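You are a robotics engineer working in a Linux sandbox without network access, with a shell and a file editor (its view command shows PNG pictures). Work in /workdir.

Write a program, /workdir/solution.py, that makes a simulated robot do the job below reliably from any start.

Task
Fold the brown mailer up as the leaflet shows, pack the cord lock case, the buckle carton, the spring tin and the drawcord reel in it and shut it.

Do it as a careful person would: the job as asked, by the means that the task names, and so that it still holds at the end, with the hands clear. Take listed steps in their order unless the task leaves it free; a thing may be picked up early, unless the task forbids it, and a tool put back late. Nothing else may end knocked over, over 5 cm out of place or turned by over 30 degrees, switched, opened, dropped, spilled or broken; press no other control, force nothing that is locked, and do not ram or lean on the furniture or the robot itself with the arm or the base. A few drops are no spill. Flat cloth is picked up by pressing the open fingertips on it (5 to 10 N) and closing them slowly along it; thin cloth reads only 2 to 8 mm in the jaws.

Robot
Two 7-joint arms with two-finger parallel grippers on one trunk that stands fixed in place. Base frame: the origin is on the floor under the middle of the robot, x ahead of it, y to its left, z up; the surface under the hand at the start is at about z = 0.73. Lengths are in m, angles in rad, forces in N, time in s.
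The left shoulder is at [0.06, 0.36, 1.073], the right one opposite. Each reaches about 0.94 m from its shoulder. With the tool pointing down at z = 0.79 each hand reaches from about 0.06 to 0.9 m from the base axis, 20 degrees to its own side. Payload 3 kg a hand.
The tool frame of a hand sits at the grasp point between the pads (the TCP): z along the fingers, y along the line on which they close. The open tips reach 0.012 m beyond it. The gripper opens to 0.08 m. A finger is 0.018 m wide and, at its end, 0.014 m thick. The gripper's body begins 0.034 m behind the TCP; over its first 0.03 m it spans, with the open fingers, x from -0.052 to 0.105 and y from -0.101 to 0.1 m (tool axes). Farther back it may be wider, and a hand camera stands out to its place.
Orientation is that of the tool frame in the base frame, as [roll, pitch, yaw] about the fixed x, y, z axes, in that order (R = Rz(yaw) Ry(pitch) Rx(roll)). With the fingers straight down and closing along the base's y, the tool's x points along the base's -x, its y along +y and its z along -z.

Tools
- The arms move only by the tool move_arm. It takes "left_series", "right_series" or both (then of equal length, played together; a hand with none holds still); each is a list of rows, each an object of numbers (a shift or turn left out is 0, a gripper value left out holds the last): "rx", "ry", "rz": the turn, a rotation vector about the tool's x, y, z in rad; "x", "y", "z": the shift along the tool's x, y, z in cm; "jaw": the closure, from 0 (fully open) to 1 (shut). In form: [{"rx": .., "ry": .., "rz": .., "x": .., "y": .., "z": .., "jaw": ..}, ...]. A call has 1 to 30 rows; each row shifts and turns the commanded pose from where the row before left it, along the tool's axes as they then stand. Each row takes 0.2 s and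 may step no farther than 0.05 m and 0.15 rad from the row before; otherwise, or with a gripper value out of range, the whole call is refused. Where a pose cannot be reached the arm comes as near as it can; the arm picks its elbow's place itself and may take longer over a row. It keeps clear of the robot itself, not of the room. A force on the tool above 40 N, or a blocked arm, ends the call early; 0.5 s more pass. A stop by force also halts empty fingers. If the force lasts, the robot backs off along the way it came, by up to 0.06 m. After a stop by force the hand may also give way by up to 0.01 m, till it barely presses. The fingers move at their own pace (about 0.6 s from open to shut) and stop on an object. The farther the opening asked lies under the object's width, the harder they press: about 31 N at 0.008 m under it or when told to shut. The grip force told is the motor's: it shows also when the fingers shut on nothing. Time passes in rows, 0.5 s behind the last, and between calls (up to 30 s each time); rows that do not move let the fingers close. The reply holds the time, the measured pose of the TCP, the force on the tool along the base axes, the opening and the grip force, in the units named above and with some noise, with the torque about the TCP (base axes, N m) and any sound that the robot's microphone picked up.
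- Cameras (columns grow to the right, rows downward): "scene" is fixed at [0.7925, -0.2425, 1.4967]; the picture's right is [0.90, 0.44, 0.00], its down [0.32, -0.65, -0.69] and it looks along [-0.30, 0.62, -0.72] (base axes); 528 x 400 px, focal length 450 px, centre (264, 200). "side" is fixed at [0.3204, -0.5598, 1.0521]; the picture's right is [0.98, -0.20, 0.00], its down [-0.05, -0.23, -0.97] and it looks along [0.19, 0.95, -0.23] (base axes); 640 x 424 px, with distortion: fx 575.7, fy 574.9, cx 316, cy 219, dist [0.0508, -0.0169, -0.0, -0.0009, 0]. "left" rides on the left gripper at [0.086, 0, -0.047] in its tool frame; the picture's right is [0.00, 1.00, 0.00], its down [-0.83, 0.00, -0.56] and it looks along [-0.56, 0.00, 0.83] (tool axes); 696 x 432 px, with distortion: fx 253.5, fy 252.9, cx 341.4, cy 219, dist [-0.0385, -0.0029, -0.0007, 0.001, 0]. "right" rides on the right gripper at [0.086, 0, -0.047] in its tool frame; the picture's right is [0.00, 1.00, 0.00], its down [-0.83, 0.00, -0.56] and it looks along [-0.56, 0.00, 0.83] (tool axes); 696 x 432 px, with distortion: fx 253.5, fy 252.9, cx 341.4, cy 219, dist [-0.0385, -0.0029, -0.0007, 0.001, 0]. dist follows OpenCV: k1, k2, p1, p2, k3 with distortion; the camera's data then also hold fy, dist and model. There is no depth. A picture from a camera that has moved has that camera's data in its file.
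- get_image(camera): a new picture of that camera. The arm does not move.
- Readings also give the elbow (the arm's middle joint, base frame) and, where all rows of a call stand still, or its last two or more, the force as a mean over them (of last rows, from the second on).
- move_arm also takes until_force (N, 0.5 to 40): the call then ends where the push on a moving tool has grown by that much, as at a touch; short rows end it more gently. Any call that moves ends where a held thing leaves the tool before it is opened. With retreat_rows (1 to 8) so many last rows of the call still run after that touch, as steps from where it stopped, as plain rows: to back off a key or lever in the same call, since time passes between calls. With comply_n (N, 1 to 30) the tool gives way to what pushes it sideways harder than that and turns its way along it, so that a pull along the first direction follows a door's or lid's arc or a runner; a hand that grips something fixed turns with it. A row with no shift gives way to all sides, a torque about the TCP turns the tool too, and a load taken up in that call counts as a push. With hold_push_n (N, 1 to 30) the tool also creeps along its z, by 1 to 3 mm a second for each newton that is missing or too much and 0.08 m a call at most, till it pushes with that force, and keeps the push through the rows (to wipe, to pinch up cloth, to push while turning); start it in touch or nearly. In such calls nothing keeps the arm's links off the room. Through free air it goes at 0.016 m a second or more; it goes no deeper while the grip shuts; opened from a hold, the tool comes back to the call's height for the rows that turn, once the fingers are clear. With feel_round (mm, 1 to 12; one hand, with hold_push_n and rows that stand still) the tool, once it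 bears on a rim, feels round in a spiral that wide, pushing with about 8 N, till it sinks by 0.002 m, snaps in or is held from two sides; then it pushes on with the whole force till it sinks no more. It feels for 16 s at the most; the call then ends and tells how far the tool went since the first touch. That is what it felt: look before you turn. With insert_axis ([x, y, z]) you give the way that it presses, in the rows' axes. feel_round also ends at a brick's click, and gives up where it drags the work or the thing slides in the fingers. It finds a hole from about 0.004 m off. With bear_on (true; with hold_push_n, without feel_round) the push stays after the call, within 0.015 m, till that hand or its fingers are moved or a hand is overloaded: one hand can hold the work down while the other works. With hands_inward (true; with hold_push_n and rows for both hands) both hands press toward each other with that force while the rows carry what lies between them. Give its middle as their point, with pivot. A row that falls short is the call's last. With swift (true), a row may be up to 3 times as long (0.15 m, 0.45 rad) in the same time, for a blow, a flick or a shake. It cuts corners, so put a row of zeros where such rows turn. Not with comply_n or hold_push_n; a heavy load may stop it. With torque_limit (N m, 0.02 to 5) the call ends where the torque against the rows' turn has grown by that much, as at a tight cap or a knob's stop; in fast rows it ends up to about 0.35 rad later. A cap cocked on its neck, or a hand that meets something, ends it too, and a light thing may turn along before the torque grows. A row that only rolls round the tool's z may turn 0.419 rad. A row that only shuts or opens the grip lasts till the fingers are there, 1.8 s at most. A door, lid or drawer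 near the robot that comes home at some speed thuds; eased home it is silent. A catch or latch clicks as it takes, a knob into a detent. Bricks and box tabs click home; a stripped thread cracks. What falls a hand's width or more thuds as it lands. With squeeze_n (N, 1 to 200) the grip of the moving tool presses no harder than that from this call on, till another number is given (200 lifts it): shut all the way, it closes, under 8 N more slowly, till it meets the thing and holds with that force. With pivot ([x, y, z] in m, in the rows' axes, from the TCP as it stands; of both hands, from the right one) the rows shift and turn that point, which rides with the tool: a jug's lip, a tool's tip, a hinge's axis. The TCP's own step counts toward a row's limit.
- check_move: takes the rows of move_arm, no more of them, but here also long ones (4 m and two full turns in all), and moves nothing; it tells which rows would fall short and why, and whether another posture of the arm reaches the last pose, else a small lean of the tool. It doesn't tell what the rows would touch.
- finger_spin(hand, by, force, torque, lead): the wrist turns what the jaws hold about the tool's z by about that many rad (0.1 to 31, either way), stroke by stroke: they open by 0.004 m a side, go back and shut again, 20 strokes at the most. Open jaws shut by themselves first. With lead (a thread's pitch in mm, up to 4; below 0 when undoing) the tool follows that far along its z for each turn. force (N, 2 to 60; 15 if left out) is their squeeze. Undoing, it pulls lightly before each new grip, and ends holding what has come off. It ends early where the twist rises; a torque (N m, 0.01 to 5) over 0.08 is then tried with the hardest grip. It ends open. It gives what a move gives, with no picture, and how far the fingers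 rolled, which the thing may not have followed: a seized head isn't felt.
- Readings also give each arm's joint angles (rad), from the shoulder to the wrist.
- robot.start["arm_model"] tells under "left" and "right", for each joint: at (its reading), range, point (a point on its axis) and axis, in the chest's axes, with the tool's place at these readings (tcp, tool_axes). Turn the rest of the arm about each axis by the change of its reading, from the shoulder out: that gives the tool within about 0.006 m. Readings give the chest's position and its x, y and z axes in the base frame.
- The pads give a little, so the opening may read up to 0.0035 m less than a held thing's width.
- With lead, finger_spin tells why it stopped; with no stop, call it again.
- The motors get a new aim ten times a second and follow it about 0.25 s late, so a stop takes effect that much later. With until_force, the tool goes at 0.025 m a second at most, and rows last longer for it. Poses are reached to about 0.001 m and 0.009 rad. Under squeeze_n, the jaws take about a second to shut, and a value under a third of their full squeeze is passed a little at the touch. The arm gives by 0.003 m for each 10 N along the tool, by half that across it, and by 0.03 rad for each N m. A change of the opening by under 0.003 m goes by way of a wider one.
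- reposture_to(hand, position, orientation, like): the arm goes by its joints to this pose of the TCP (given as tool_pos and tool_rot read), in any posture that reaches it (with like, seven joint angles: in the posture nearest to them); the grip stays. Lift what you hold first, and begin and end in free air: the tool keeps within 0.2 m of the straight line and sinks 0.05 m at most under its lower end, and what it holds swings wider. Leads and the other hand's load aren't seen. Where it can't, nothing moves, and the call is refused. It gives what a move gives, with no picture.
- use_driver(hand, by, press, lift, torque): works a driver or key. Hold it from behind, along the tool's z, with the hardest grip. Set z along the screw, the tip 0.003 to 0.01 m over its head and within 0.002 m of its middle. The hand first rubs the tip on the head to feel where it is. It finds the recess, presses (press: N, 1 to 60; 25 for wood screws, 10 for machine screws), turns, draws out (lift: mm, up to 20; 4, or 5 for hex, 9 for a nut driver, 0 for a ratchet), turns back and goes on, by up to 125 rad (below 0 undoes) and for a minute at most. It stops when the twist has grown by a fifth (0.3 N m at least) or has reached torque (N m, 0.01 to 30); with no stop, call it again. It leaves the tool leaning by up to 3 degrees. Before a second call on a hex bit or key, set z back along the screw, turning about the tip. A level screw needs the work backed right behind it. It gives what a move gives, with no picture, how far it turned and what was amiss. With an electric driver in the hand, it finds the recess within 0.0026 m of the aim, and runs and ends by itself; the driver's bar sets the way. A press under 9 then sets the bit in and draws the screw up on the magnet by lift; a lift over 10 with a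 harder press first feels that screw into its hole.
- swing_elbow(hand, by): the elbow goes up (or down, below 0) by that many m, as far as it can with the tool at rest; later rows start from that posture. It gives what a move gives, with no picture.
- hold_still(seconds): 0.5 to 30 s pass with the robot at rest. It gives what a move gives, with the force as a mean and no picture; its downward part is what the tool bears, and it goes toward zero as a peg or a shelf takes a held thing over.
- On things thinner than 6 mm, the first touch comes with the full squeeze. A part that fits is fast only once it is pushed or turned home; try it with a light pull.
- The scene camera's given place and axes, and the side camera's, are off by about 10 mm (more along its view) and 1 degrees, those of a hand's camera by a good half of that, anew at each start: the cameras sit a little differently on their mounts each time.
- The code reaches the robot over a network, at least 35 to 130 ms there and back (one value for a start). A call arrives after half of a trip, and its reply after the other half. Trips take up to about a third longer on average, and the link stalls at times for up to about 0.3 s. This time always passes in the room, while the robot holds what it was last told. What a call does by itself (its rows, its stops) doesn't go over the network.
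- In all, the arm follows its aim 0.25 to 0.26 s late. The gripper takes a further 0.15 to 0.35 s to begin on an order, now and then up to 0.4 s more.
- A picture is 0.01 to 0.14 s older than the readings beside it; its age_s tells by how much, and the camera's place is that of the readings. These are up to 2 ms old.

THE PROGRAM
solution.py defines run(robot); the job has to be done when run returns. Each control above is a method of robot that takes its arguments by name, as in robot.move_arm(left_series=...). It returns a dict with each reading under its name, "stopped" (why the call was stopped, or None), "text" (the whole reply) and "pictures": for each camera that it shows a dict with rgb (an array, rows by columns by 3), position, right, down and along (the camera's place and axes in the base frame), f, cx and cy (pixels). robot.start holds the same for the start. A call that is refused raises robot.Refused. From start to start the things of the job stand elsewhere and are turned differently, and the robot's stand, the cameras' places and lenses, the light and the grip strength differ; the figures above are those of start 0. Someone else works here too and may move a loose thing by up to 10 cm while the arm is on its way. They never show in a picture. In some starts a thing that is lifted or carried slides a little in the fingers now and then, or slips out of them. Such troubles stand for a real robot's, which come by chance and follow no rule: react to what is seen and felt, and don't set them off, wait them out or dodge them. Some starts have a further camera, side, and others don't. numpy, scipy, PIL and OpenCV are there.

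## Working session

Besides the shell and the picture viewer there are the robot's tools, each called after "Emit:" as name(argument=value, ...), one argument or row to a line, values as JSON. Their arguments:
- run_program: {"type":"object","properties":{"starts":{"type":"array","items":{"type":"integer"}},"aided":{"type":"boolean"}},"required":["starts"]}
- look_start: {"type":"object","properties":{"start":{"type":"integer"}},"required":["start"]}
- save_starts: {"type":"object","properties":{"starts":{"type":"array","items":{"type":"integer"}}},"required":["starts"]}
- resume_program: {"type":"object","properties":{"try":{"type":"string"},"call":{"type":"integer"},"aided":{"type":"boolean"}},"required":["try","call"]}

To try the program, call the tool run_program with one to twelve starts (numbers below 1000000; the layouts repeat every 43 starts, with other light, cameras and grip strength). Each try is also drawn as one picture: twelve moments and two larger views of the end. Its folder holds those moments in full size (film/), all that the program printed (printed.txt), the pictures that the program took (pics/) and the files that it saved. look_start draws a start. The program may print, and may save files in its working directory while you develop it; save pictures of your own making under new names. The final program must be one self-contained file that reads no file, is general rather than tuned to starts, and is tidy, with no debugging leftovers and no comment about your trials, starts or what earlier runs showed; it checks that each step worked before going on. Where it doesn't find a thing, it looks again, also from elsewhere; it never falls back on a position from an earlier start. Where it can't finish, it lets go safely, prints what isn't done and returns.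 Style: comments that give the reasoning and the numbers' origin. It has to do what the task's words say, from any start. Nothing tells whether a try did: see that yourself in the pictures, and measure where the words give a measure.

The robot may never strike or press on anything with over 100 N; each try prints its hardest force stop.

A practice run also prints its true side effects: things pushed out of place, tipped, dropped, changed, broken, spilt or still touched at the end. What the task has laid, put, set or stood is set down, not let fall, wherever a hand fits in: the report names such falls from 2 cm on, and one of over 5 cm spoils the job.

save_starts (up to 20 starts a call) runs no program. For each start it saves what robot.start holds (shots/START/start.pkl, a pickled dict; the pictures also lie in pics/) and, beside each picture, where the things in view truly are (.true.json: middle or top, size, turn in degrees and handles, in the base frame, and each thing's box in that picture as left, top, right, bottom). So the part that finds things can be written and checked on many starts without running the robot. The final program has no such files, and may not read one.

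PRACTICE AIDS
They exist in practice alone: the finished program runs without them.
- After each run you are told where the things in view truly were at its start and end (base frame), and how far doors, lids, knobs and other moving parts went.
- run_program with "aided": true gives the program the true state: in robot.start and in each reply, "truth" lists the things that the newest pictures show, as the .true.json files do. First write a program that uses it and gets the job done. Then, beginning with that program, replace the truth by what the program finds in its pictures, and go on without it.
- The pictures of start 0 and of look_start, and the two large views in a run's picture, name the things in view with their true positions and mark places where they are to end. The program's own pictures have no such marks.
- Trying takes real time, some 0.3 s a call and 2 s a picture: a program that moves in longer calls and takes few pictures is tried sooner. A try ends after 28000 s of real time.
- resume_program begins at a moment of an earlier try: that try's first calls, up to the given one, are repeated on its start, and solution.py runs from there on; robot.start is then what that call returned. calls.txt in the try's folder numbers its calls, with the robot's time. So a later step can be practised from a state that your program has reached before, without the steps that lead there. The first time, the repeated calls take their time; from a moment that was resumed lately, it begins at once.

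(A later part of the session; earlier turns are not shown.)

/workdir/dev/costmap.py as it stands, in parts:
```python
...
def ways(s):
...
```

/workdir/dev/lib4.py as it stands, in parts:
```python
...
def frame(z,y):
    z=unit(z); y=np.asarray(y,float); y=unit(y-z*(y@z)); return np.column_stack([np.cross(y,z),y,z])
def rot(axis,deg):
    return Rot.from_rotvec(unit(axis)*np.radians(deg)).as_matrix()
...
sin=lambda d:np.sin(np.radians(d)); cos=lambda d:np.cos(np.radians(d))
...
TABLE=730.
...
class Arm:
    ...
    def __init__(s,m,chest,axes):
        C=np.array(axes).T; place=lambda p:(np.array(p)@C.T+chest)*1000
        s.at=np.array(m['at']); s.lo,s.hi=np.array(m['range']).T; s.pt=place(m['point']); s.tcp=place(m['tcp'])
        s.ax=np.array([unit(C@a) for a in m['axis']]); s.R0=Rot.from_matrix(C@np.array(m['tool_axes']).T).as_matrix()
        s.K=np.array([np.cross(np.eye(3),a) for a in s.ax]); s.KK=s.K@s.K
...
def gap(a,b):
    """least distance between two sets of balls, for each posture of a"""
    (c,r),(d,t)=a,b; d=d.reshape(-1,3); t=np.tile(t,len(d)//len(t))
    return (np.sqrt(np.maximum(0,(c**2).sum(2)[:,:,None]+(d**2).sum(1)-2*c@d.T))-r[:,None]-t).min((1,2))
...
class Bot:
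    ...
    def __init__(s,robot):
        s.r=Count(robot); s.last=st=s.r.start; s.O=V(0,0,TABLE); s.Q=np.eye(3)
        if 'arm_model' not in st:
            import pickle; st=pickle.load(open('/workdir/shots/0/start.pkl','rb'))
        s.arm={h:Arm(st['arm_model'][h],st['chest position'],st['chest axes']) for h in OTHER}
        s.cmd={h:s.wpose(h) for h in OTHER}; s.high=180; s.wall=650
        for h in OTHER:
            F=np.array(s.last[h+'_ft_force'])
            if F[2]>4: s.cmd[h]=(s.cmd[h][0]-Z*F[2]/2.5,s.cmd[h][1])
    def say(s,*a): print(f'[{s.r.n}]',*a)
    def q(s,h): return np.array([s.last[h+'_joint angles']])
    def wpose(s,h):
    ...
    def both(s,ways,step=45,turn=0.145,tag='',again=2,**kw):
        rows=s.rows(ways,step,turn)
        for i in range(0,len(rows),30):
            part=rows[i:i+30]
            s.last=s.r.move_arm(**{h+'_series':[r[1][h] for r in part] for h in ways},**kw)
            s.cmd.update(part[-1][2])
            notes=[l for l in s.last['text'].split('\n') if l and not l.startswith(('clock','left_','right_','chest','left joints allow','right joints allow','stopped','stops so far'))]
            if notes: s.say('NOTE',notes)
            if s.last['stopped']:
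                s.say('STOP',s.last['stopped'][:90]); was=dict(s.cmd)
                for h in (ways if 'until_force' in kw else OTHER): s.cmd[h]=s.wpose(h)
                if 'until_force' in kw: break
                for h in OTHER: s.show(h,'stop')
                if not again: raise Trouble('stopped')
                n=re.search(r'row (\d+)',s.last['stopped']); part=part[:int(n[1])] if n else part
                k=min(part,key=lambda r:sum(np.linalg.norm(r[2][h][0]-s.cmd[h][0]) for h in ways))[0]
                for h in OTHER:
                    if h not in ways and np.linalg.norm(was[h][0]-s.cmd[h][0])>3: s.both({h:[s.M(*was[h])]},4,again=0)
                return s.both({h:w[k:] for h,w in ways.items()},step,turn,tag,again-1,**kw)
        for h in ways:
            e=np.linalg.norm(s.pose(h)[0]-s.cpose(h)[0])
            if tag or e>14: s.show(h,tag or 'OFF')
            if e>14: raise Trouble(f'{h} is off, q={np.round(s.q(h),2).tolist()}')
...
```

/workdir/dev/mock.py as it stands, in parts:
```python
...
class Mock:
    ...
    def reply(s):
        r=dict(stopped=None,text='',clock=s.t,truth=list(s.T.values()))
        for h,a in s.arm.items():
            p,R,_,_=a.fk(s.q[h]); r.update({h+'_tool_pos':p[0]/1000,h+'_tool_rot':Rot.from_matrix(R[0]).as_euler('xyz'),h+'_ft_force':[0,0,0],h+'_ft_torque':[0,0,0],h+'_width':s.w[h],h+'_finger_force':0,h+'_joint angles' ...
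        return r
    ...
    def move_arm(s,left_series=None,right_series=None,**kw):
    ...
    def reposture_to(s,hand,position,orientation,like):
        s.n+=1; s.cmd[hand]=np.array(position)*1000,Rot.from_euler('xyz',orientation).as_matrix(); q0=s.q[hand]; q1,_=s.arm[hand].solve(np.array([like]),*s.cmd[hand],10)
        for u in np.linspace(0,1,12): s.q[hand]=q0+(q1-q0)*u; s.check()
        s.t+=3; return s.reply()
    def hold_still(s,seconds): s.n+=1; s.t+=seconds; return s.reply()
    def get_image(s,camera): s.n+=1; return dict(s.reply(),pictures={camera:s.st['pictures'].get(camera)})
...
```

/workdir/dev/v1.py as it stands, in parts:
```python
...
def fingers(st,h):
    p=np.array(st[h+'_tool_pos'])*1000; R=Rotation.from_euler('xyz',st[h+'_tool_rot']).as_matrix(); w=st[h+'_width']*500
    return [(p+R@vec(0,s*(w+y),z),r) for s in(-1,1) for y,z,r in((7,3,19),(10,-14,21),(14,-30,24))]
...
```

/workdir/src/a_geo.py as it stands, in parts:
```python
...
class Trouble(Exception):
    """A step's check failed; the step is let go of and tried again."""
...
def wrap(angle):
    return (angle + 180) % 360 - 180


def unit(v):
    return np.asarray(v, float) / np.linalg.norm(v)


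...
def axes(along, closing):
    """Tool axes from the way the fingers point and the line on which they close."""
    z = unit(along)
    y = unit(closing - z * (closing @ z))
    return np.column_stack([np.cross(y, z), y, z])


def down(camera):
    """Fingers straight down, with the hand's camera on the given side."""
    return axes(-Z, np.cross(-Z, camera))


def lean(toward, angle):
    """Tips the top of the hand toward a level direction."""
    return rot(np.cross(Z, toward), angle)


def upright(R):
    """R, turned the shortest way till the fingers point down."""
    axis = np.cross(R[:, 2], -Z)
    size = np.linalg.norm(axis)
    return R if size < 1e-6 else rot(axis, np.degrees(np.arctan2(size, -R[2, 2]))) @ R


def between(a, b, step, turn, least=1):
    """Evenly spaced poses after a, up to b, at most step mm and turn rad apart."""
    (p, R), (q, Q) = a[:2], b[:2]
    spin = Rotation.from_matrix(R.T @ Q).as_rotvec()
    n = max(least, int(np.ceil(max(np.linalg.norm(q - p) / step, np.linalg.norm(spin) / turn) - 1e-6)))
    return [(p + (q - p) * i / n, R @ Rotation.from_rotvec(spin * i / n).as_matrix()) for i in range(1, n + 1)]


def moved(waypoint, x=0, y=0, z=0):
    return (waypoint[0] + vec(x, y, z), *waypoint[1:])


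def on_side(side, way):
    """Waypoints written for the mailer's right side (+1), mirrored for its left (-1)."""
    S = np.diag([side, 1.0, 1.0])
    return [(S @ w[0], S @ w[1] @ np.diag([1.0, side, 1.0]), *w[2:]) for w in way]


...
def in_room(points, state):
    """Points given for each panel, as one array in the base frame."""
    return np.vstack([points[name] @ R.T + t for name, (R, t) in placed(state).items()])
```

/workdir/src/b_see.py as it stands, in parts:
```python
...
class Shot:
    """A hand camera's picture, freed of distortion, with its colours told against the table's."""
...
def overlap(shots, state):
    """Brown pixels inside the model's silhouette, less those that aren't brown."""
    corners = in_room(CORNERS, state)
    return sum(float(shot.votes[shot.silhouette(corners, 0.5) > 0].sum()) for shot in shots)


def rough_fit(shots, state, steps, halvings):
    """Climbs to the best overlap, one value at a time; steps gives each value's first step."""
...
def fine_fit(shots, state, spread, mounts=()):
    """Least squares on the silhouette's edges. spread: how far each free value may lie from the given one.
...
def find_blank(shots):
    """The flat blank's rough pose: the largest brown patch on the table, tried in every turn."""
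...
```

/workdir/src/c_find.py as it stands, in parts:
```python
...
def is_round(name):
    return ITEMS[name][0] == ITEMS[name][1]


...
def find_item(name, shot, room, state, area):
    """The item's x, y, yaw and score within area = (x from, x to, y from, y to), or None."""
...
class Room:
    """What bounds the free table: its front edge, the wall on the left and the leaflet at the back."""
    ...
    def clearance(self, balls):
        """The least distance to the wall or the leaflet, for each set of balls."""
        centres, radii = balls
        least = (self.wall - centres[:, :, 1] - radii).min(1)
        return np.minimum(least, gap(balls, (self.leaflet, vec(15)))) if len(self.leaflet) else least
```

```bash
cd /workdir/src; cat > d_arm.py <<'E'


# ---------------------------------------------------------------- the arms

OTHER = {'left': 'right', 'right': 'left'}
SIDE = {'left': -1, 'right': 1}  # the side of the mailer that each hand works on
TIP = 12.2  # the fingertips reach this far beyond the TCP; they are 18 wide and 13.5 thick

# The hand as balls in the tool frame (x, y, z, radius): fingers, body, camera, wrist.
HAND = np.array([(0, 0, -8, 22), (0, -45, -12, 22), (0, 45, -12, 22)]
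                + [(0, y, z, r) for y in (-78, -40, 0, 40, 78) for z, r in ((-54, 26), (-78, 31))]
                + [(94, 0, -59, 22), (60, 0, -78, 12), (-40, 0, -60, 22), (0, -68, -122, 30), (0, 90, -100, 20)]
                + [(0, 0, -125, 48), (0, 0, -170, 50), (0, 0, -215, 55), (0, 0, -250, 50)], float)
LINK_RADII = vec(75, 70, 65, 65, 65, 65, 60, 55, 55, 45, 45, 60)


def hand_balls(p, R):
    return p[:, None] + HAND[:, :3] @ R.transpose(0, 2, 1), HAND[:, 3]


class Arm:
    """One arm's kinematics in the base frame, for many postures (rows of joint angles) at once."""

    def __init__(self, model, chest, chest_axes):
        C = np.array(chest_axes).T
        self.zero = np.array(model['at'])
        self.low, self.high = np.array(model['range']).T
        self.points, self.tcp = ((np.array(model[key]) @ C.T + chest) * 1000 for key in ('point', 'tcp'))
        self.axes = np.array([unit(C @ axis) for axis in model['axis']])
        self.tool = Rotation.from_matrix(C @ np.array(model['tool_axes']).T).as_matrix()
        self.skew = np.array([np.cross(np.eye(3), axis) for axis in self.axes])

    def forward(self, q):
        """The tool's position and axes, and each joint's point and axis."""
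        angles = (q - self.zero)[:, :, None, None]
        turns = np.eye(3) + np.sin(angles) * self.skew + (1 - np.cos(angles)) * (self.skew @ self.skew)
        R, t, points, directions = np.broadcast_to(np.eye(3), (len(q), 3, 3)), np.zeros((len(q), 3)), [], []
        for i in range(7):
            points.append(R @ self.points[i] + t)
            directions.append(R @ self.axes[i])
            R = R @ turns[:, i]
            t = points[-1] - R @ self.points[i]
        return R @ self.tcp + t, R @ self.tool, np.stack(points, 1), np.stack(directions, 1)

    def solve(self, q, p, R, rounds=4):
        """Damped least squares toward the pose; returns the postures and how far each stays off (mm)."""
        for k in range(rounds + 1):
            at, turned, points, directions = self.forward(q)
            error = np.hstack([(p - at) / 1000, Rotation.from_matrix(R @ turned.transpose(0, 2, 1)).as_rotvec()])
            if k == rounds or np.abs(error).max() < 2e-4:
                break
            Jt = np.concatenate([np.cross(directions, (at[:, None] - points) / 1000), directions], 2)
            change = (Jt @ np.linalg.solve(Jt.transpose(0, 2, 1) @ Jt + 4e-4 * np.eye(6), error[:, :, None]))[:, :, 0]
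            q = np.clip(q + change / np.maximum(1, 2 * np.abs(change).max(1, keepdims=True)), self.low, self.high)
        return q, 1000 * np.linalg.norm(error[:, :3], axis=1) + 100 * np.linalg.norm(error[:, 3:], axis=1)

    def postures(self, p, R):
        """Different postures that reach the pose, from seeds with the elbow swung round and the wrist turned."""
        x, y, _ = p - self.points[0]
        bearing = np.arctan2(y, x) * self.axes[0][2]
        seeds = [[bearing + swing, 0.3, -0.8 * swing, 2.0, 0, 0.8, wrist]
                 for swing in np.arange(-1.6, 1.7, 0.4) for wrist in (-2.9, -0.8, 1.3)]
        q, error = self.solve(np.clip(seeds, self.low, self.high), p, R, 25)
        kept = []
        for posture in q[error < 0.5]:
            if all(np.abs(posture - other).max() > 0.15 for other in kept):
                kept.append(posture)
        return np.array(kept).reshape(-1, 7)

    def balls(self, q):
        """The arm's links, from the shoulder on, and the hand."""
        p, R, points, directions = self.forward(q.reshape(-1, 7))
        shoulder, elbow, wrist = points[:, 1], points[:, 3], points[:, 5]
        forearm = directions[:, 4] * np.sign(np.sum(directions[:, 4] * (wrist - elbow), 1))[:, None]
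        links = [shoulder, (shoulder + points[:, 2]) / 2, points[:, 2], elbow + 45 * directions[:, 3],
                 elbow - 45 * directions[:, 3], wrist - 280 * forearm, wrist - 200 * forearm]
        links += [wrist - back * forearm + aside * directions[:, 5] for back in (0, 100) for aside in (-55, 55)] + [wrist]
        centres, radii = hand_balls(p, R)
        return np.concatenate([np.stack(links, 1), centres], 1), np.r_[LINK_RADII, radii]

    def own_clearance(self, balls):
        """The least distance from the trunk, of the links from the table and of the hand from the shoulder."""
        centres, radii = balls[0][:, 1:], balls[1][1:]
        trunk = np.hypot(centres[:, :, 0] + 30, centres[:, :, 1]) - 40 - radii
        table = centres[:, :11, 2] - TABLE - 20 - radii[:11]
        shoulder = np.linalg.norm(centres[:, 6:] - vec(*self.points[0, :2], 1000), axis=2) - 90 - radii[6:]
        return np.hstack([trunk, table, shoulder]).min(1)


UNREACHABLE = 100  # the cost of a way that no posture can follow


class Hands:
    """Moves the hands along waypoints, which are given in each hand's own frame of work."""

    def __init__(self, robot):
        self.robot, self.reply = robot, robot.start
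        start = robot.start
        self.arm = {hand: Arm(start['arm_model'][hand], start['chest position'], start['chest axes']) for hand in OTHER}
        # Rows are steps from the commanded pose, so that pose is kept track of.
        self.aim = {hand: self.measured(hand) for hand in OTHER}
        self.frame = {hand: (np.eye(3), TABLE * Z) for hand in OTHER}
        self.room = None
        self.high = 200  # the height at which the hands travel
        self.clicks = 0

    # ---- readings

    def measured(self, hand):
        return (np.array(self.reply[hand + '_tool_pos']) * 1000,
                Rotation.from_euler('xyz', self.reply[hand + '_tool_rot']).as_matrix())

    def joints(self, hand):
        return np.array([self.reply[hand + '_joint angles']])

    def balls(self, hand):
        return self.arm[hand].balls(self.joints(hand))

    def width(self, hand):
        return self.reply[hand + '_width'] * 1000

    def force(self, hand):
        return self.frame[hand][0].T @ self.reply[hand + '_ft_force']

    def to_base(self, hand, waypoint):
        R, t = self.frame[hand]
        return t + R @ waypoint[0], R @ waypoint[1]

    def to_frame(self, hand, pose):
        R, t = self.frame[hand]
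        return R.T @ (pose[0] - t), R.T @ pose[1]

    def pose(self, hand):
        return self.to_frame(hand, self.aim[hand])

    def short(self, hand):
        """How far the hand is held back from its commanded place."""
        return self.to_frame(hand, self.measured(hand))[0] - self.pose(hand)[0]

    def set_frame(self, hand, place):
        self.frame[hand] = rot(Z, place['yaw']), vec(place['x'], place['y'], TABLE)

    # ---- straight moves

    def rows(self, ways, step, turn):
        """For each row: the number of the waypoint it leads to, each hand's row, and where the hands then are."""
        rows, at = [], {hand: self.aim[hand] for hand in ways}
        for number, waypoints in enumerate(zip(*ways.values())):
            goals = [self.to_base(hand, waypoint) for hand, waypoint in zip(ways, waypoints)]
            count = max(len(between(at[hand], goal, step, turn)) for hand, goal in zip(ways, goals))
            for poses in zip(*[between(at[hand], goal, step, turn, count) for hand, goal in zip(ways, goals)]):
                row = {}
                for hand, waypoint, pose in zip(ways, waypoints, poses):
                    (p, R), at[hand] = at[hand], pose
                    values = np.r_[R.T @ (pose[0] - p) / 10, Rotation.from_matrix(R.T @ pose[1]).as_rotvec()]
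                    row[hand] = dict(zip(('x', 'y', 'z', 'rx', 'ry', 'rz'), values.tolist()))
                    if len(waypoint) > 2 and waypoint[2] is not None:
                        row[hand]['jaw'] = float(np.clip(1 - waypoint[2] / 80, 0, 1))
                rows.append((number, row, dict(at)))
        return rows

    def together(self, ways, step=45, turn=0.145, again=2, **options):
        """Moves each given hand along its way, at most step mm and turn rad to a row."""
        rows = self.rows(ways, step, turn)
        for first in range(0, len(rows), 30):
            part = rows[first:first + 30]
            self.reply = self.robot.move_arm(**{hand + '_series': [row[hand] for _, row, _ in part] for hand in ways},
                                             **options)
            self.clicks += self.reply['text'].count('click')
            self.aim.update(part[-1][2])
            if self.reply['stopped']:
                return self.after_stop(ways, part, step, turn, again, options)
        for hand in ways:
            if np.linalg.norm(self.short(hand)) > 14:
                self.take_aim(ways)
                raise Trouble(f'the {hand} hand fell short')

    def take_aim(self, hands):
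        self.aim.update({hand: self.measured(hand) for hand in hands})

    def after_stop(self, ways, part, step, turn, again, options):
        """A stop sets the commanded poses to where the hands are. A jolt passes, so the move is taken up again."""
        why, meant = self.reply['stopped'], dict(self.aim)
        if 'until_force' in options and 'force' in why:
            return self.take_aim(ways)
        self.take_aim(OTHER)
        if not again or 'force' not in why:
            raise Trouble(why)
        row = re.search(r'row (\d+)', why)
        number = min(part[:int(row[1])] if row else part,
                     key=lambda row: sum(np.linalg.norm(row[2][hand][0] - self.aim[hand][0]) for hand in ways))[0]
        for hand in set(OTHER) - set(ways):
            if np.linalg.norm(meant[hand][0] - self.aim[hand][0]) > 3:
                self.go(hand, [self.to_frame(hand, meant[hand])], step=4, again=0)
        self.together({hand: way[number:] for hand, way in ways.items()}, step, turn, again - 1, **options)

    def go(self, hand, way, **options):
        self.together({hand: way}, **options)

    def grip(self, hand, opening):
        self.go(hand, [(*self.pose(hand), opening)])

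    def shift(self, hand, *shifts, **options):
        p, R = self.pose(hand)
        self.go(hand, [(p + shift, R) for shift in np.cumsum(shifts, axis=0)], **options)

    def rise(self, hand):
        p, R = self.pose(hand)
        if p[2] < self.high - 1:
            self.go(hand, [(vec(p[0], p[1], self.high), R)])

    def wait(self, seconds):
        self.reply = self.robot.hold_still(seconds=seconds)

    # ---- choosing postures
    # Straight moves keep the posture that they begin in, so each way begins with a swing to the
    # posture that follows it best: clear of the joints' limits, the room and the other arm.

    def over(self, waypoint):
        return vec(*waypoint[0][:2], max(self.high, waypoint[0][2])), upright(waypoint[1])

    def crowding(self, hand, q, others):
        """The cost of coming near anything, for each series of postures."""
        balls = self.arm[hand].balls(q)
        fixed = self.arm[hand].own_clearance(balls)
        if self.room:
            fixed = np.minimum(fixed, self.room.clearance(balls))
        cost = np.maximum(0, 20 - fixed) ** 2 / 100
        if others:
            cost += np.maximum(0, 40 - gap(balls, others)) ** 2 / 200
        return cost.reshape(len(q), -1).max(1)

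    def plan(self, hand, way, others=None):
        """The best series of postures for the way, beginning above it, and its cost."""
        arm, at = self.arm[hand], self.to_base(hand, self.over(way[0]))
        series = [arm.postures(*at)]
        if not len(series[0]):
            return None, np.inf
        cost = np.zeros(len(series[0]))
        for waypoint in way:
            for at in between(at, self.to_base(hand, waypoint), 60, 0.25):
                q, error = arm.solve(series[-1], *at)
                cost = np.maximum(cost, np.where(error > 1, UNREACHABLE + error, 0))
                series.append(q)
        q, now = np.stack(series, 1), self.joints(hand)
        slack = np.minimum(q - arm.low, arm.high - q).min(1)
        cost += 200 * (np.maximum(0, 0.25 - slack) ** 2).sum(1)
        # A joint that jumps tells of a singular pose; the arm itself tends to keep its third joint near 0.
        cost += 20 * np.maximum(0, np.abs(np.diff(q, axis=1)).max((1, 2)) - 0.45) + 2 * np.abs(q[:, :, 2]).mean(1)
        swing = now + (q[:, :1] - now) * np.linspace(0.2, 0.9, 6)[:, None]
        cost += 0.2 * np.abs(q[:, 0] - now).max(1) + self.crowding(hand, np.hstack([swing, q]), others)
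        return q[np.argmin(cost)], cost.min()

    def swing(self, hand, way, leave_room=None):
        """Brings the hand above the way's start; leave_room: balls that the other arm is going to sweep."""
        self.rise(hand)
        others = self.balls(OTHER[hand])
        if leave_room:
            others = np.vstack([others[0], leave_room[0]]), others[1]
        q, cost = self.plan(hand, way, others)
        if cost > UNREACHABLE:
            raise Trouble(f'the {hand} arm cannot reach')
        p, R = self.to_base(hand, self.over(way[0]))
        self.reply = self.robot.reposture_to(hand=hand, position=(p / 1000).tolist(), like=q[0].tolist(),
                                             orientation=Rotation.from_matrix(R).as_euler('xyz').tolist())
        self.aim[hand] = p, R
        if self.reply['stopped']:
            self.take_aim(OTHER)
            raise Trouble(self.reply['stopped'])

    def sweep(self, hand, way):
        """The balls that the arm would sweep along the way."""
        q, _ = self.plan(hand, way)
        return None if q is None else self.arm[hand].balls(q)
E
```

```text
(no output)
```

```bash
cd /workdir/src; cat > e_bot.py <<'E'


# ---------------------------------------------------------------- hands and eyes together

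ROOM = {'x': 0, 'y': 0, 'yaw': 0}  # the base frame, as a frame of work
FITS = 0.6  # a right fit has at least this share of the mailer's outline on an edge in the picture


def distance(a, b):
    return np.hypot(a['x'] - b['x'], a['y'] - b['y'])


def near(a, b, reach, turn):
    return distance(a, b) < reach and abs(wrap(a['yaw'] - b['yaw'])) < turn


def fit_mailer(shots, state, doubt):
    """The state that fits the shots, and how well. doubt: how far creases may be from the given angles."""
    spread = {**{name: 5 for name in state if name in PANELS}, 'x': 12, 'y': 12, 'yaw': 4, **doubt}
    fit = fine_fit(shots, rough_fit(shots, state, {k: v / 2 for k, v in doubt.items()}, 3)[0], spread)
    if fit[1] < 0.8:
        fit = max(fit, fine_fit(shots, rough_fit(shots, state, spread, 3)[0], spread), key=lambda fit: fit[1])
    if fit[1] < FITS:
        # Someone may have moved it by 100 mm.
        shifts = range(-120, 121, 30)
        starts = [{**state, 'x': state['x'] + x, 'y': state['y'] + y, 'yaw': state['yaw'] + yaw}
                  for x in shifts for y in shifts for yaw in range(-45, 46, 15)]
        for start in sorted(starts, key=lambda start: -overlap(shots, start))[:3]:
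            start = rough_fit(shots, start, {'x': 16, 'y': 16, 'yaw': 8}, 3)[0]
            fit = max(fit, fine_fit(shots, rough_fit(shots, start, spread, 3)[0], spread), key=lambda fit: fit[1])
    return fit


class Bot(Hands):
    """Keeps track of the mailer, the items and what each hand holds."""

    def __init__(self, robot):
        super().__init__(robot)
        self.mount = {hand: np.zeros(6) for hand in OTHER}
        self.state, self.items, self.holding = None, {}, {}
        self.first_place = self.place = None

    def shot(self, hand, picture=None):
        picture = picture or self.robot.get_image(camera=hand)['pictures'][hand]
        (p, R), half = self.measured(hand), self.width(hand) / 2
        fingers = [(p + R @ vec(0, side * (half + y), z), radius)
                   for side in (-1, 1) for y, z, radius in ((7, 3, 19), (10, -14, 21), (14, -30, 24))]
        centres, radii = self.balls(OTHER[hand])
        return Shot(picture, self.mount[hand], fingers + list(zip(centres[0], radii)))

    def expect(self, values):
        self.state = {**self.state, **values}
        # A swing may sink by 50 mm, and the fingertips are to pass 20 mm above the card.
        self.high = max(200, in_room(CORNERS, self.state)[:, 2].max() - TABLE + TIP + 70)

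    def look(self, hands, doubt=None):
        """Finds the mailer anew with these hands' cameras; their frames of work follow it."""
        state, share = fit_mailer([self.shot(hand) for hand in hands], self.state, doubt or {})
        if share < FITS:
            raise Trouble('the mailer does not look as it should')
        self.expect(state)
        for hand in hands:
            self.set_frame(hand, state)

    def check(self, hand, creases):
        """Looks whether the creases rest as they should; each comes with its usual angle and how far it may be off."""
        self.expect({name: usual for name, (usual, _) in creases.items()})
        self.look([hand], {name: 30 for name in creases})
        for name, (usual, tolerance) in creases.items():
            if abs(self.state[name] - usual) > tolerance:
                raise Trouble(f'the {name} stands at {self.state[name]:.0f} degrees')

    def clear_for(self, hand, way):
        """Parks the other hand if it is idle and in the way."""
        other = OTHER[hand]
        if other not in self.holding and self.plan(hand, way, self.balls(other))[1] > self.plan(hand, way)[1] + 1:
            self.park(other)

    def approach(self, hand, way, leave_room=None):
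        """Takes the hand to the way's start, with a last look from above it."""
        self.release(hand)
        self.set_frame(hand, self.state)
        self.clear_for(hand, way)
        self.swing(hand, way, leave_room)
        before = self.state
        self.look([hand])
        if not near(before, self.state, 20, 6):
            raise Trouble('the mailer has moved')
        self.go(hand, way[:1])

    def park(self, hand):
        """Puts the hand aside, its camera facing the place of work."""
        self.release(hand)
        self.set_frame(hand, self.place)
        self.swing(hand, on_side(SIDE[hand], [(vec(270, -20, 320), down(X))]))

    def release(self, hand):
        """Takes the push off a held wall, opens and backs off along the fingers."""
        if self.holding.pop(hand, None):
            p, R = self.pose(hand)
            p, opening = p + 5 * Z, min(80, max(50, self.width(hand) + 14))
            self.go(hand, [(p, R, opening)] * 4 + [(p + 10 * Z - 60 * R[:, 2], R)], step=25)

    def let_go(self):
        """Frees both hands, whatever they were at."""
        for hand in OTHER:
            try:
                if self.pose(hand)[0][2] < self.high - 1:
                    self.holding[hand] = 'something'
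                self.release(hand)
                self.rise(hand)
            except (Trouble, self.robot.Refused):
                self.take_aim(OTHER)

    def look_from_both_sides(self):
        for hand in OTHER:
            self.park(hand)
        self.look(OTHER, {name: 30 for name in self.state if name in PANELS})

    # ---- the items

    def table_area(self):
        return self.room.edge, 950, self.place['y'] - 150, self.room.wall

    def spot(self, name, shots, area):
        """Notes the item's place, if any of the shots shows it."""
        found = [find_item(name, shot, self.room, self.state, area) for shot in shots]
        found = [item for item in found if item]
        if found:
            self.items[name] = max(found, key=lambda item: item['score'])
        return bool(found)

    def search(self, name):
        """Looks for the item from one place after another."""
        self.release('left')
        self.set_frame('left', ROOM)
        x, y = self.room.edge, self.room.wall
        for place, camera in (((x + 130, y - 200), -X), ((x + 300, y - 130), Y), ((x + 300, y - 300), -Y),
                              ((x + 130, y - 450), -X)):
            way = [(vec(*place, 310), down(camera))]
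            self.clear_for('left', way)
            self.swing('left', way)
            if self.spot(name, [self.shot('left')], self.table_area()):
                return
        raise Trouble(f'the {name} is nowhere to be seen')


def survey(bot):
    """Finds the blank, the room and the items, and sets the hand cameras right.

    A camera's offset on its mount turns with the hand, so views from opposite sides tell it.
    """
    shots = [bot.shot(hand) for hand in OTHER]
    blank = find_blank(shots)
    if blank is None:
        raise Trouble('no blank in sight')
    bot.room = Room(shots, blank)
    middle = vec(blank['x'] - 54 * sin(blank['yaw']), blank['y'] + 54 * cos(blank['yaw']), 0)
    middle[0] = min(middle[0], bot.room.foot(middle[1]) - 200)
    for hand, offset, camera in (('right', vec(0, 60, 310), Y), ('right', vec(0, -90, 220), -Y),
                                 ('right', vec(-30, -300, 310), -Y), ('left', vec(0, 90, 220), Y),
                                 ('left', vec(0, -10, 310), -Y)):
        bot.set_frame(hand, ROOM)
        bot.swing(hand, [(middle + offset, down(camera))])
        shots.append(bot.shot(hand))
    bot.swing('left', [(vec(bot.room.edge + 150, bot.room.wall - 210, 310), down(-X))])
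    shots.append(bot.shot('left'))
    blank, share = find_blank(shots[2:]) or blank, 0
    for _ in range(2):
        blank, share = fine_fit(shots, blank, {'x': 50, 'y': 50, 'yaw': 20}, list(bot.mount.values()))
    if share < 0.75:
        for mount in bot.mount.values():
            mount[:] = 0
        raise Trouble('the views of the blank do not agree')
    bot.state, bot.room = blank, Room(shots, blank)
    # The mailer is worked on with its lid away from the robot, 520 mm from the wall: that leaves the left arm
    # and the items their room. The arms have most play 490 mm ahead. Lying flat it needs 335 mm to the leaflet.
    y = bot.room.wall - 520
    foot = bot.room.foot(y + vec(-130, -60, 0, 60, 130)).min()
    x = min(max(490, bot.room.edge + 135), foot - 200)
    bot.place = {'x': x, 'y': y, 'yaw': -90}
    bot.first_place = {**bot.place, 'x': min(x, foot - 335)}
    for name in ITEMS:
        if not bot.spot(name, [shots[0], shots[-1]], bot.table_area()):
            bot.search(name)
E
cat > f_items.py <<'E'


# ---------------------------------------------------------------- handling the items
# The left hand does this, since the items lie on its side. A grasp is given in the item's
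# frame (x along its length) as the tool's axes and the width that the jaws will read.

GRASP_HEIGHT = 10 + TIP  # the fingertips reach halfway down an item
CARRY_HEIGHT = 45 + TIP  # it is carried 13 mm above the others, so that it has not far to fall


def at_item(bot, item, grasp, height):
    """The waypoint, in the left hand's frame of work, that has this grasp over the item."""
    return bot.to_frame('left', (vec(item['x'], item['y'], TABLE + height), rot(Z, item['yaw']) @ grasp[0]))


def reach_of(name):
    length, width, _ = ITEMS[name]
    return length / 2 if is_round(name) else np.hypot(length, width) / 2


def outline_of(name, item):
    length, width, _ = ITEMS[name]
    angles = np.arange(0, 360, 15)
    ring = np.column_stack([cos(angles), sin(angles), 0 * angles])
    ring = ring if is_round(name) else ring / np.abs(ring).max(1, keepdims=True)
    return (ring * vec(length, width, 0) / 2) @ rot(Z, item['yaw']).T + vec(item['x'], item['y'], TABLE + 20)


def grasp_margin(bot, name, grasp):
    """How much room the hand has at this grasp: from the wall, the leaflet, the mailer and the other items."""
    item = bot.items[name]
    p, R = vec(item['x'], item['y'], TABLE + GRASP_HEIGHT), rot(Z, item['yaw']) @ grasp[0]
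    balls = hand_balls(p[None], R[None])
    body = balls[0][:, 3:], balls[1][3:]
    margin = min(bot.room.clearance(body)[0], gap(body, (in_room(EDGE_POINTS, bot.state), vec(0)))[0])
    others = [outline_of(other, place) for other, place in bot.items.items() if other != name]
    x, y, _ = np.abs((np.vstack(others + [in_room(EDGE_POINTS, bot.state)]) - p) @ upright(R)).T
    # The fingers stand 8 mm off the item and are 13.5 mm thick; 5 mm from them is as good as 10 from a wall.
    return min(margin, 5 + np.maximum(x - 9, y - grasp[1] / 2 - 21.5).min())


def plain_grasps(name):
    """Upright, across the length: the way the item goes into the mailer."""
    return [(down(rot(Z, turn) @ Y), ITEMS[name][0]) for turn in range(0, 360, 30 if is_round(name) else 180)]


def awkward_grasps(name):
    """Also across the width, askew (the jaws turn the item straight) and leaning."""
    length, width, _ = ITEMS[name]
    turns = range(0, 360, 15) if is_round(name) else [t + d for t in range(0, 360, 90) for d in (0, -15, 15)]
    return [(rot(Z, turn) @ lean(Y, tilt) @ down(Y), length if abs(cos(turn)) > 0.7 else width)
            for turn in turns for tilt in (0, -15, 15, -30)]


def pick(bot, name, grasps, onward):
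    """Takes the item with the grasp that suits both it and the way onward(grasp); returns that grasp."""
    def way(grasp):
        return [at_item(bot, bot.items[name], grasp, z) for z in (130, GRASP_HEIGHT, CARRY_HEIGHT)] + onward(grasp)

    def effort(grasp):
        return max(0, 15 - grasp_margin(bot, name, grasp)) + 4 * np.linalg.norm(grasp[0][:2, 2])

    bot.release('left')
    for _ in range(3):
        grasp = min(sorted(grasps, key=effort)[:6], key=lambda grasp: effort(grasp) + bot.plan('left', way(grasp))[1])
        bot.clear_for('left', way(grasp))
        bot.swing('left', way(grasp))
        bot.go('left', [(*way(grasp)[0], min(80, grasp[1] + 16))])
        # A last look from close by, since someone may have moved it.
        was = bot.items[name]
        if not bot.spot(name, [bot.shot('left')], (was['x'] - 110, was['x'] + 110, was['y'] - 110, was['y'] + 110)):
            del bot.items[name]
            raise Trouble(f'the {name} is no longer there')
        item = bot.items[name]
        item['yaw'] = was['yaw'] + wrap(2 * (item['yaw'] - was['yaw'])) / 2
        if near(was, item, 15, 15):
            break
    else:
        raise Trouble(f'the {name} does not stay put')
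    above, low, lifted = way(grasp)[:3]
    bot.go('left', [above, moved(low, z=30)])
    bot.go('left', [low], step=8, again=0)
    bot.grip('left', 0)
    if abs(bot.width('left') - grasp[1]) > 6:
        raise Trouble(f'the {name} is not in the jaws')
    bot.go('left', [lifted], step=18)
    return grasp


def still_held(bot, name, grasp):
    if abs(bot.width('left') - grasp[1]) > 6:
        raise Trouble(f'the {name} has slipped out')


def swept_by_blank(bot):
    """Level points that the blank passes over on its way to the place of work."""
    if bot.state.get('back', 0) > 40:
        return in_room(EDGE_POINTS, bot.state)[:, :2]
    places = carry_places(bot.state, bot.first_place) + carry_places(bot.first_place, bot.place)
    points = [in_room(EDGE_POINTS, place)[::6, :2] for place in places]
    # The camera of the hand that holds the lid down comes low beside it.
    return np.vstack(points + [vec(bot.first_place['x'] + 165, bot.first_place['y'] + 190)])


def badly_placed(bot, name, swept):
    item = bot.items[name]
    return (np.hypot(*(swept - (item['x'], item['y'])).T).min() < reach_of(name) + 8
            or max(grasp_margin(bot, name, grasp) for grasp in plain_grasps(name)) < 8)


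def free_spot(bot, name, swept):
    """A place with room all round, where the item can lie with its length ahead."""
    def worth(spot):
        others = [distance(spot, item) for other, item in bot.items.items() if other != name]
        clear = np.hypot(*(swept - (spot['x'], spot['y'])).T).min()
        return min(others + [115, 2 * clear]) - 0.03 * distance(spot, bot.items[name])

    room = bot.room
    return max(({'x': x, 'y': y, 'yaw': 0} for x in np.arange(max(room.edge + 50, 380), 900, 15)
                for y in np.arange(bot.place['y'] + 200, room.wall - 89, 15)
                if x < room.foot(y + vec(-50, 0, 50)).min() - 100), key=worth)


def shift_item(bot, name, swept):
    """Sets the item down in a free place."""
    spot = free_spot(bot, name, swept)

    def onward(grasp):
        # It is turned only once it is away from where it lay.
        item = bot.items[name]
        ahead = np.degrees(np.arctan2(grasp[0][1, 1], grasp[0][0, 1]))
        askew = wrap(4 * ahead) / 4
        yaw = item['yaw'] + wrap(2 * (-(ahead if is_round(name) else askew) - item['yaw'])) / 2
        midway = {**spot, 'y': min(spot['y'], bot.room.wall - 130)}
        return [at_item(bot, {**midway, 'yaw': item['yaw']}, grasp, CARRY_HEIGHT)] + [
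            at_item(bot, {**place, 'yaw': yaw}, grasp, z)
            for place, z in ((midway, CARRY_HEIGHT), (spot, CARRY_HEIGHT), (spot, GRASP_HEIGHT + 1))]

    bot.set_frame('left', ROOM)
    grasp = pick(bot, name, awkward_grasps(name), onward)
    way = onward(grasp)
    bot.go('left', way[:-1], step=35)
    bot.go('left', way[-1:], step=9, again=0)
    still_held(bot, name, grasp)
    bot.grip('left', min(80, grasp[1] + 14))
    bot.rise('left')
    bot.items[name] = spot


def find_missing(bot, names):
    for name in names:
        if name not in bot.items:
            bot.search(name)


def make_room(bot):
    """Moves the items that lie where the blank is to go, or where they are hard to grasp."""
    find_missing(bot, ITEMS)
    swept = swept_by_blank(bot)
    for name in ITEMS:
        if badly_placed(bot, name, swept):
            shift_item(bot, name, swept)


# Two rows, seen from the front wall. The upright lid keeps the hand from the back row, so an item for it is set
# down in the middle and pushed. name: where it is set down, and the fingers' x, y and opening as they push it.
PACKING = {'spring tin': ((33, -4), [(33, -38, 14), (33, -32, 14), (47, -3, 14)]),
           'cord lock case': ((-22, -6), [(-22, -41, 20), (-22, -3, 20)]),
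           'buckle carton': ((23, -23), [(-26, -23, 0), (-5, -23, 0)]),
           'drawcord reel': ((-33, -23), [])}


def pack(bot, name):
    def fingers(x, y, z, opening=None):
        return vec(x, y, z + TIP), down(-Y), opening

    def onward(grasp):
        # Round the lid's left wing, then over the wall (61 mm) in front of the lid.
        p, R = at_item(bot, bot.items[name], grasp, CARRY_HEIGHT)
        return [(vec(-270, np.clip(p[1], -60, 120), p[2]), R), fingers(-270, -22, 45), fingers(-160, -22, 45),
                fingers(-160, -22, 85), fingers(x, -22, 85), fingers(x, y, 66), fingers(x, y, 30), fingers(x, y, 17)]

    (x, y), pushes = PACKING[name]
    bring(bot, bot.place)
    find_missing(bot, [name])
    if max(grasp_margin(bot, name, grasp) for grasp in plain_grasps(name)) < 3:
        shift_item(bot, name, swept_by_blank(bot))
    bot.set_frame('left', bot.state)
    grasp = pick(bot, name, plain_grasps(name), onward)
    way = onward(grasp)
    del bot.items[name]
    bot.go('left', way[:-2], step=35)
    # The hand's body clears the walls by 2 mm with the fingertips at 17; the item is then 1 mm above the base.
    bot.go('left', way[-2:], step=9, again=0)
    still_held(bot, name, grasp)
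    bot.grip('left', grasp[1] + 6)
    # The fingertips pass over the item at 32 and push it at 18.
    way = [fingers(x, y, 32)]
    if pushes:
        way += [fingers(*pushes[0][:2], 32, pushes[0][2])] * 3 + [fingers(*p[:2], 18, p[2]) for p in pushes]
    bot.go('left', way, step=12)
    p, R = bot.pose('left')
    bot.go('left', [(p + vec(0, -3, 15), R), (vec(p[0], -22, 90), R), (vec(p[0], -30, bot.high), R)])
    bot.look(['left'])
E
```

```text
(no output)
```

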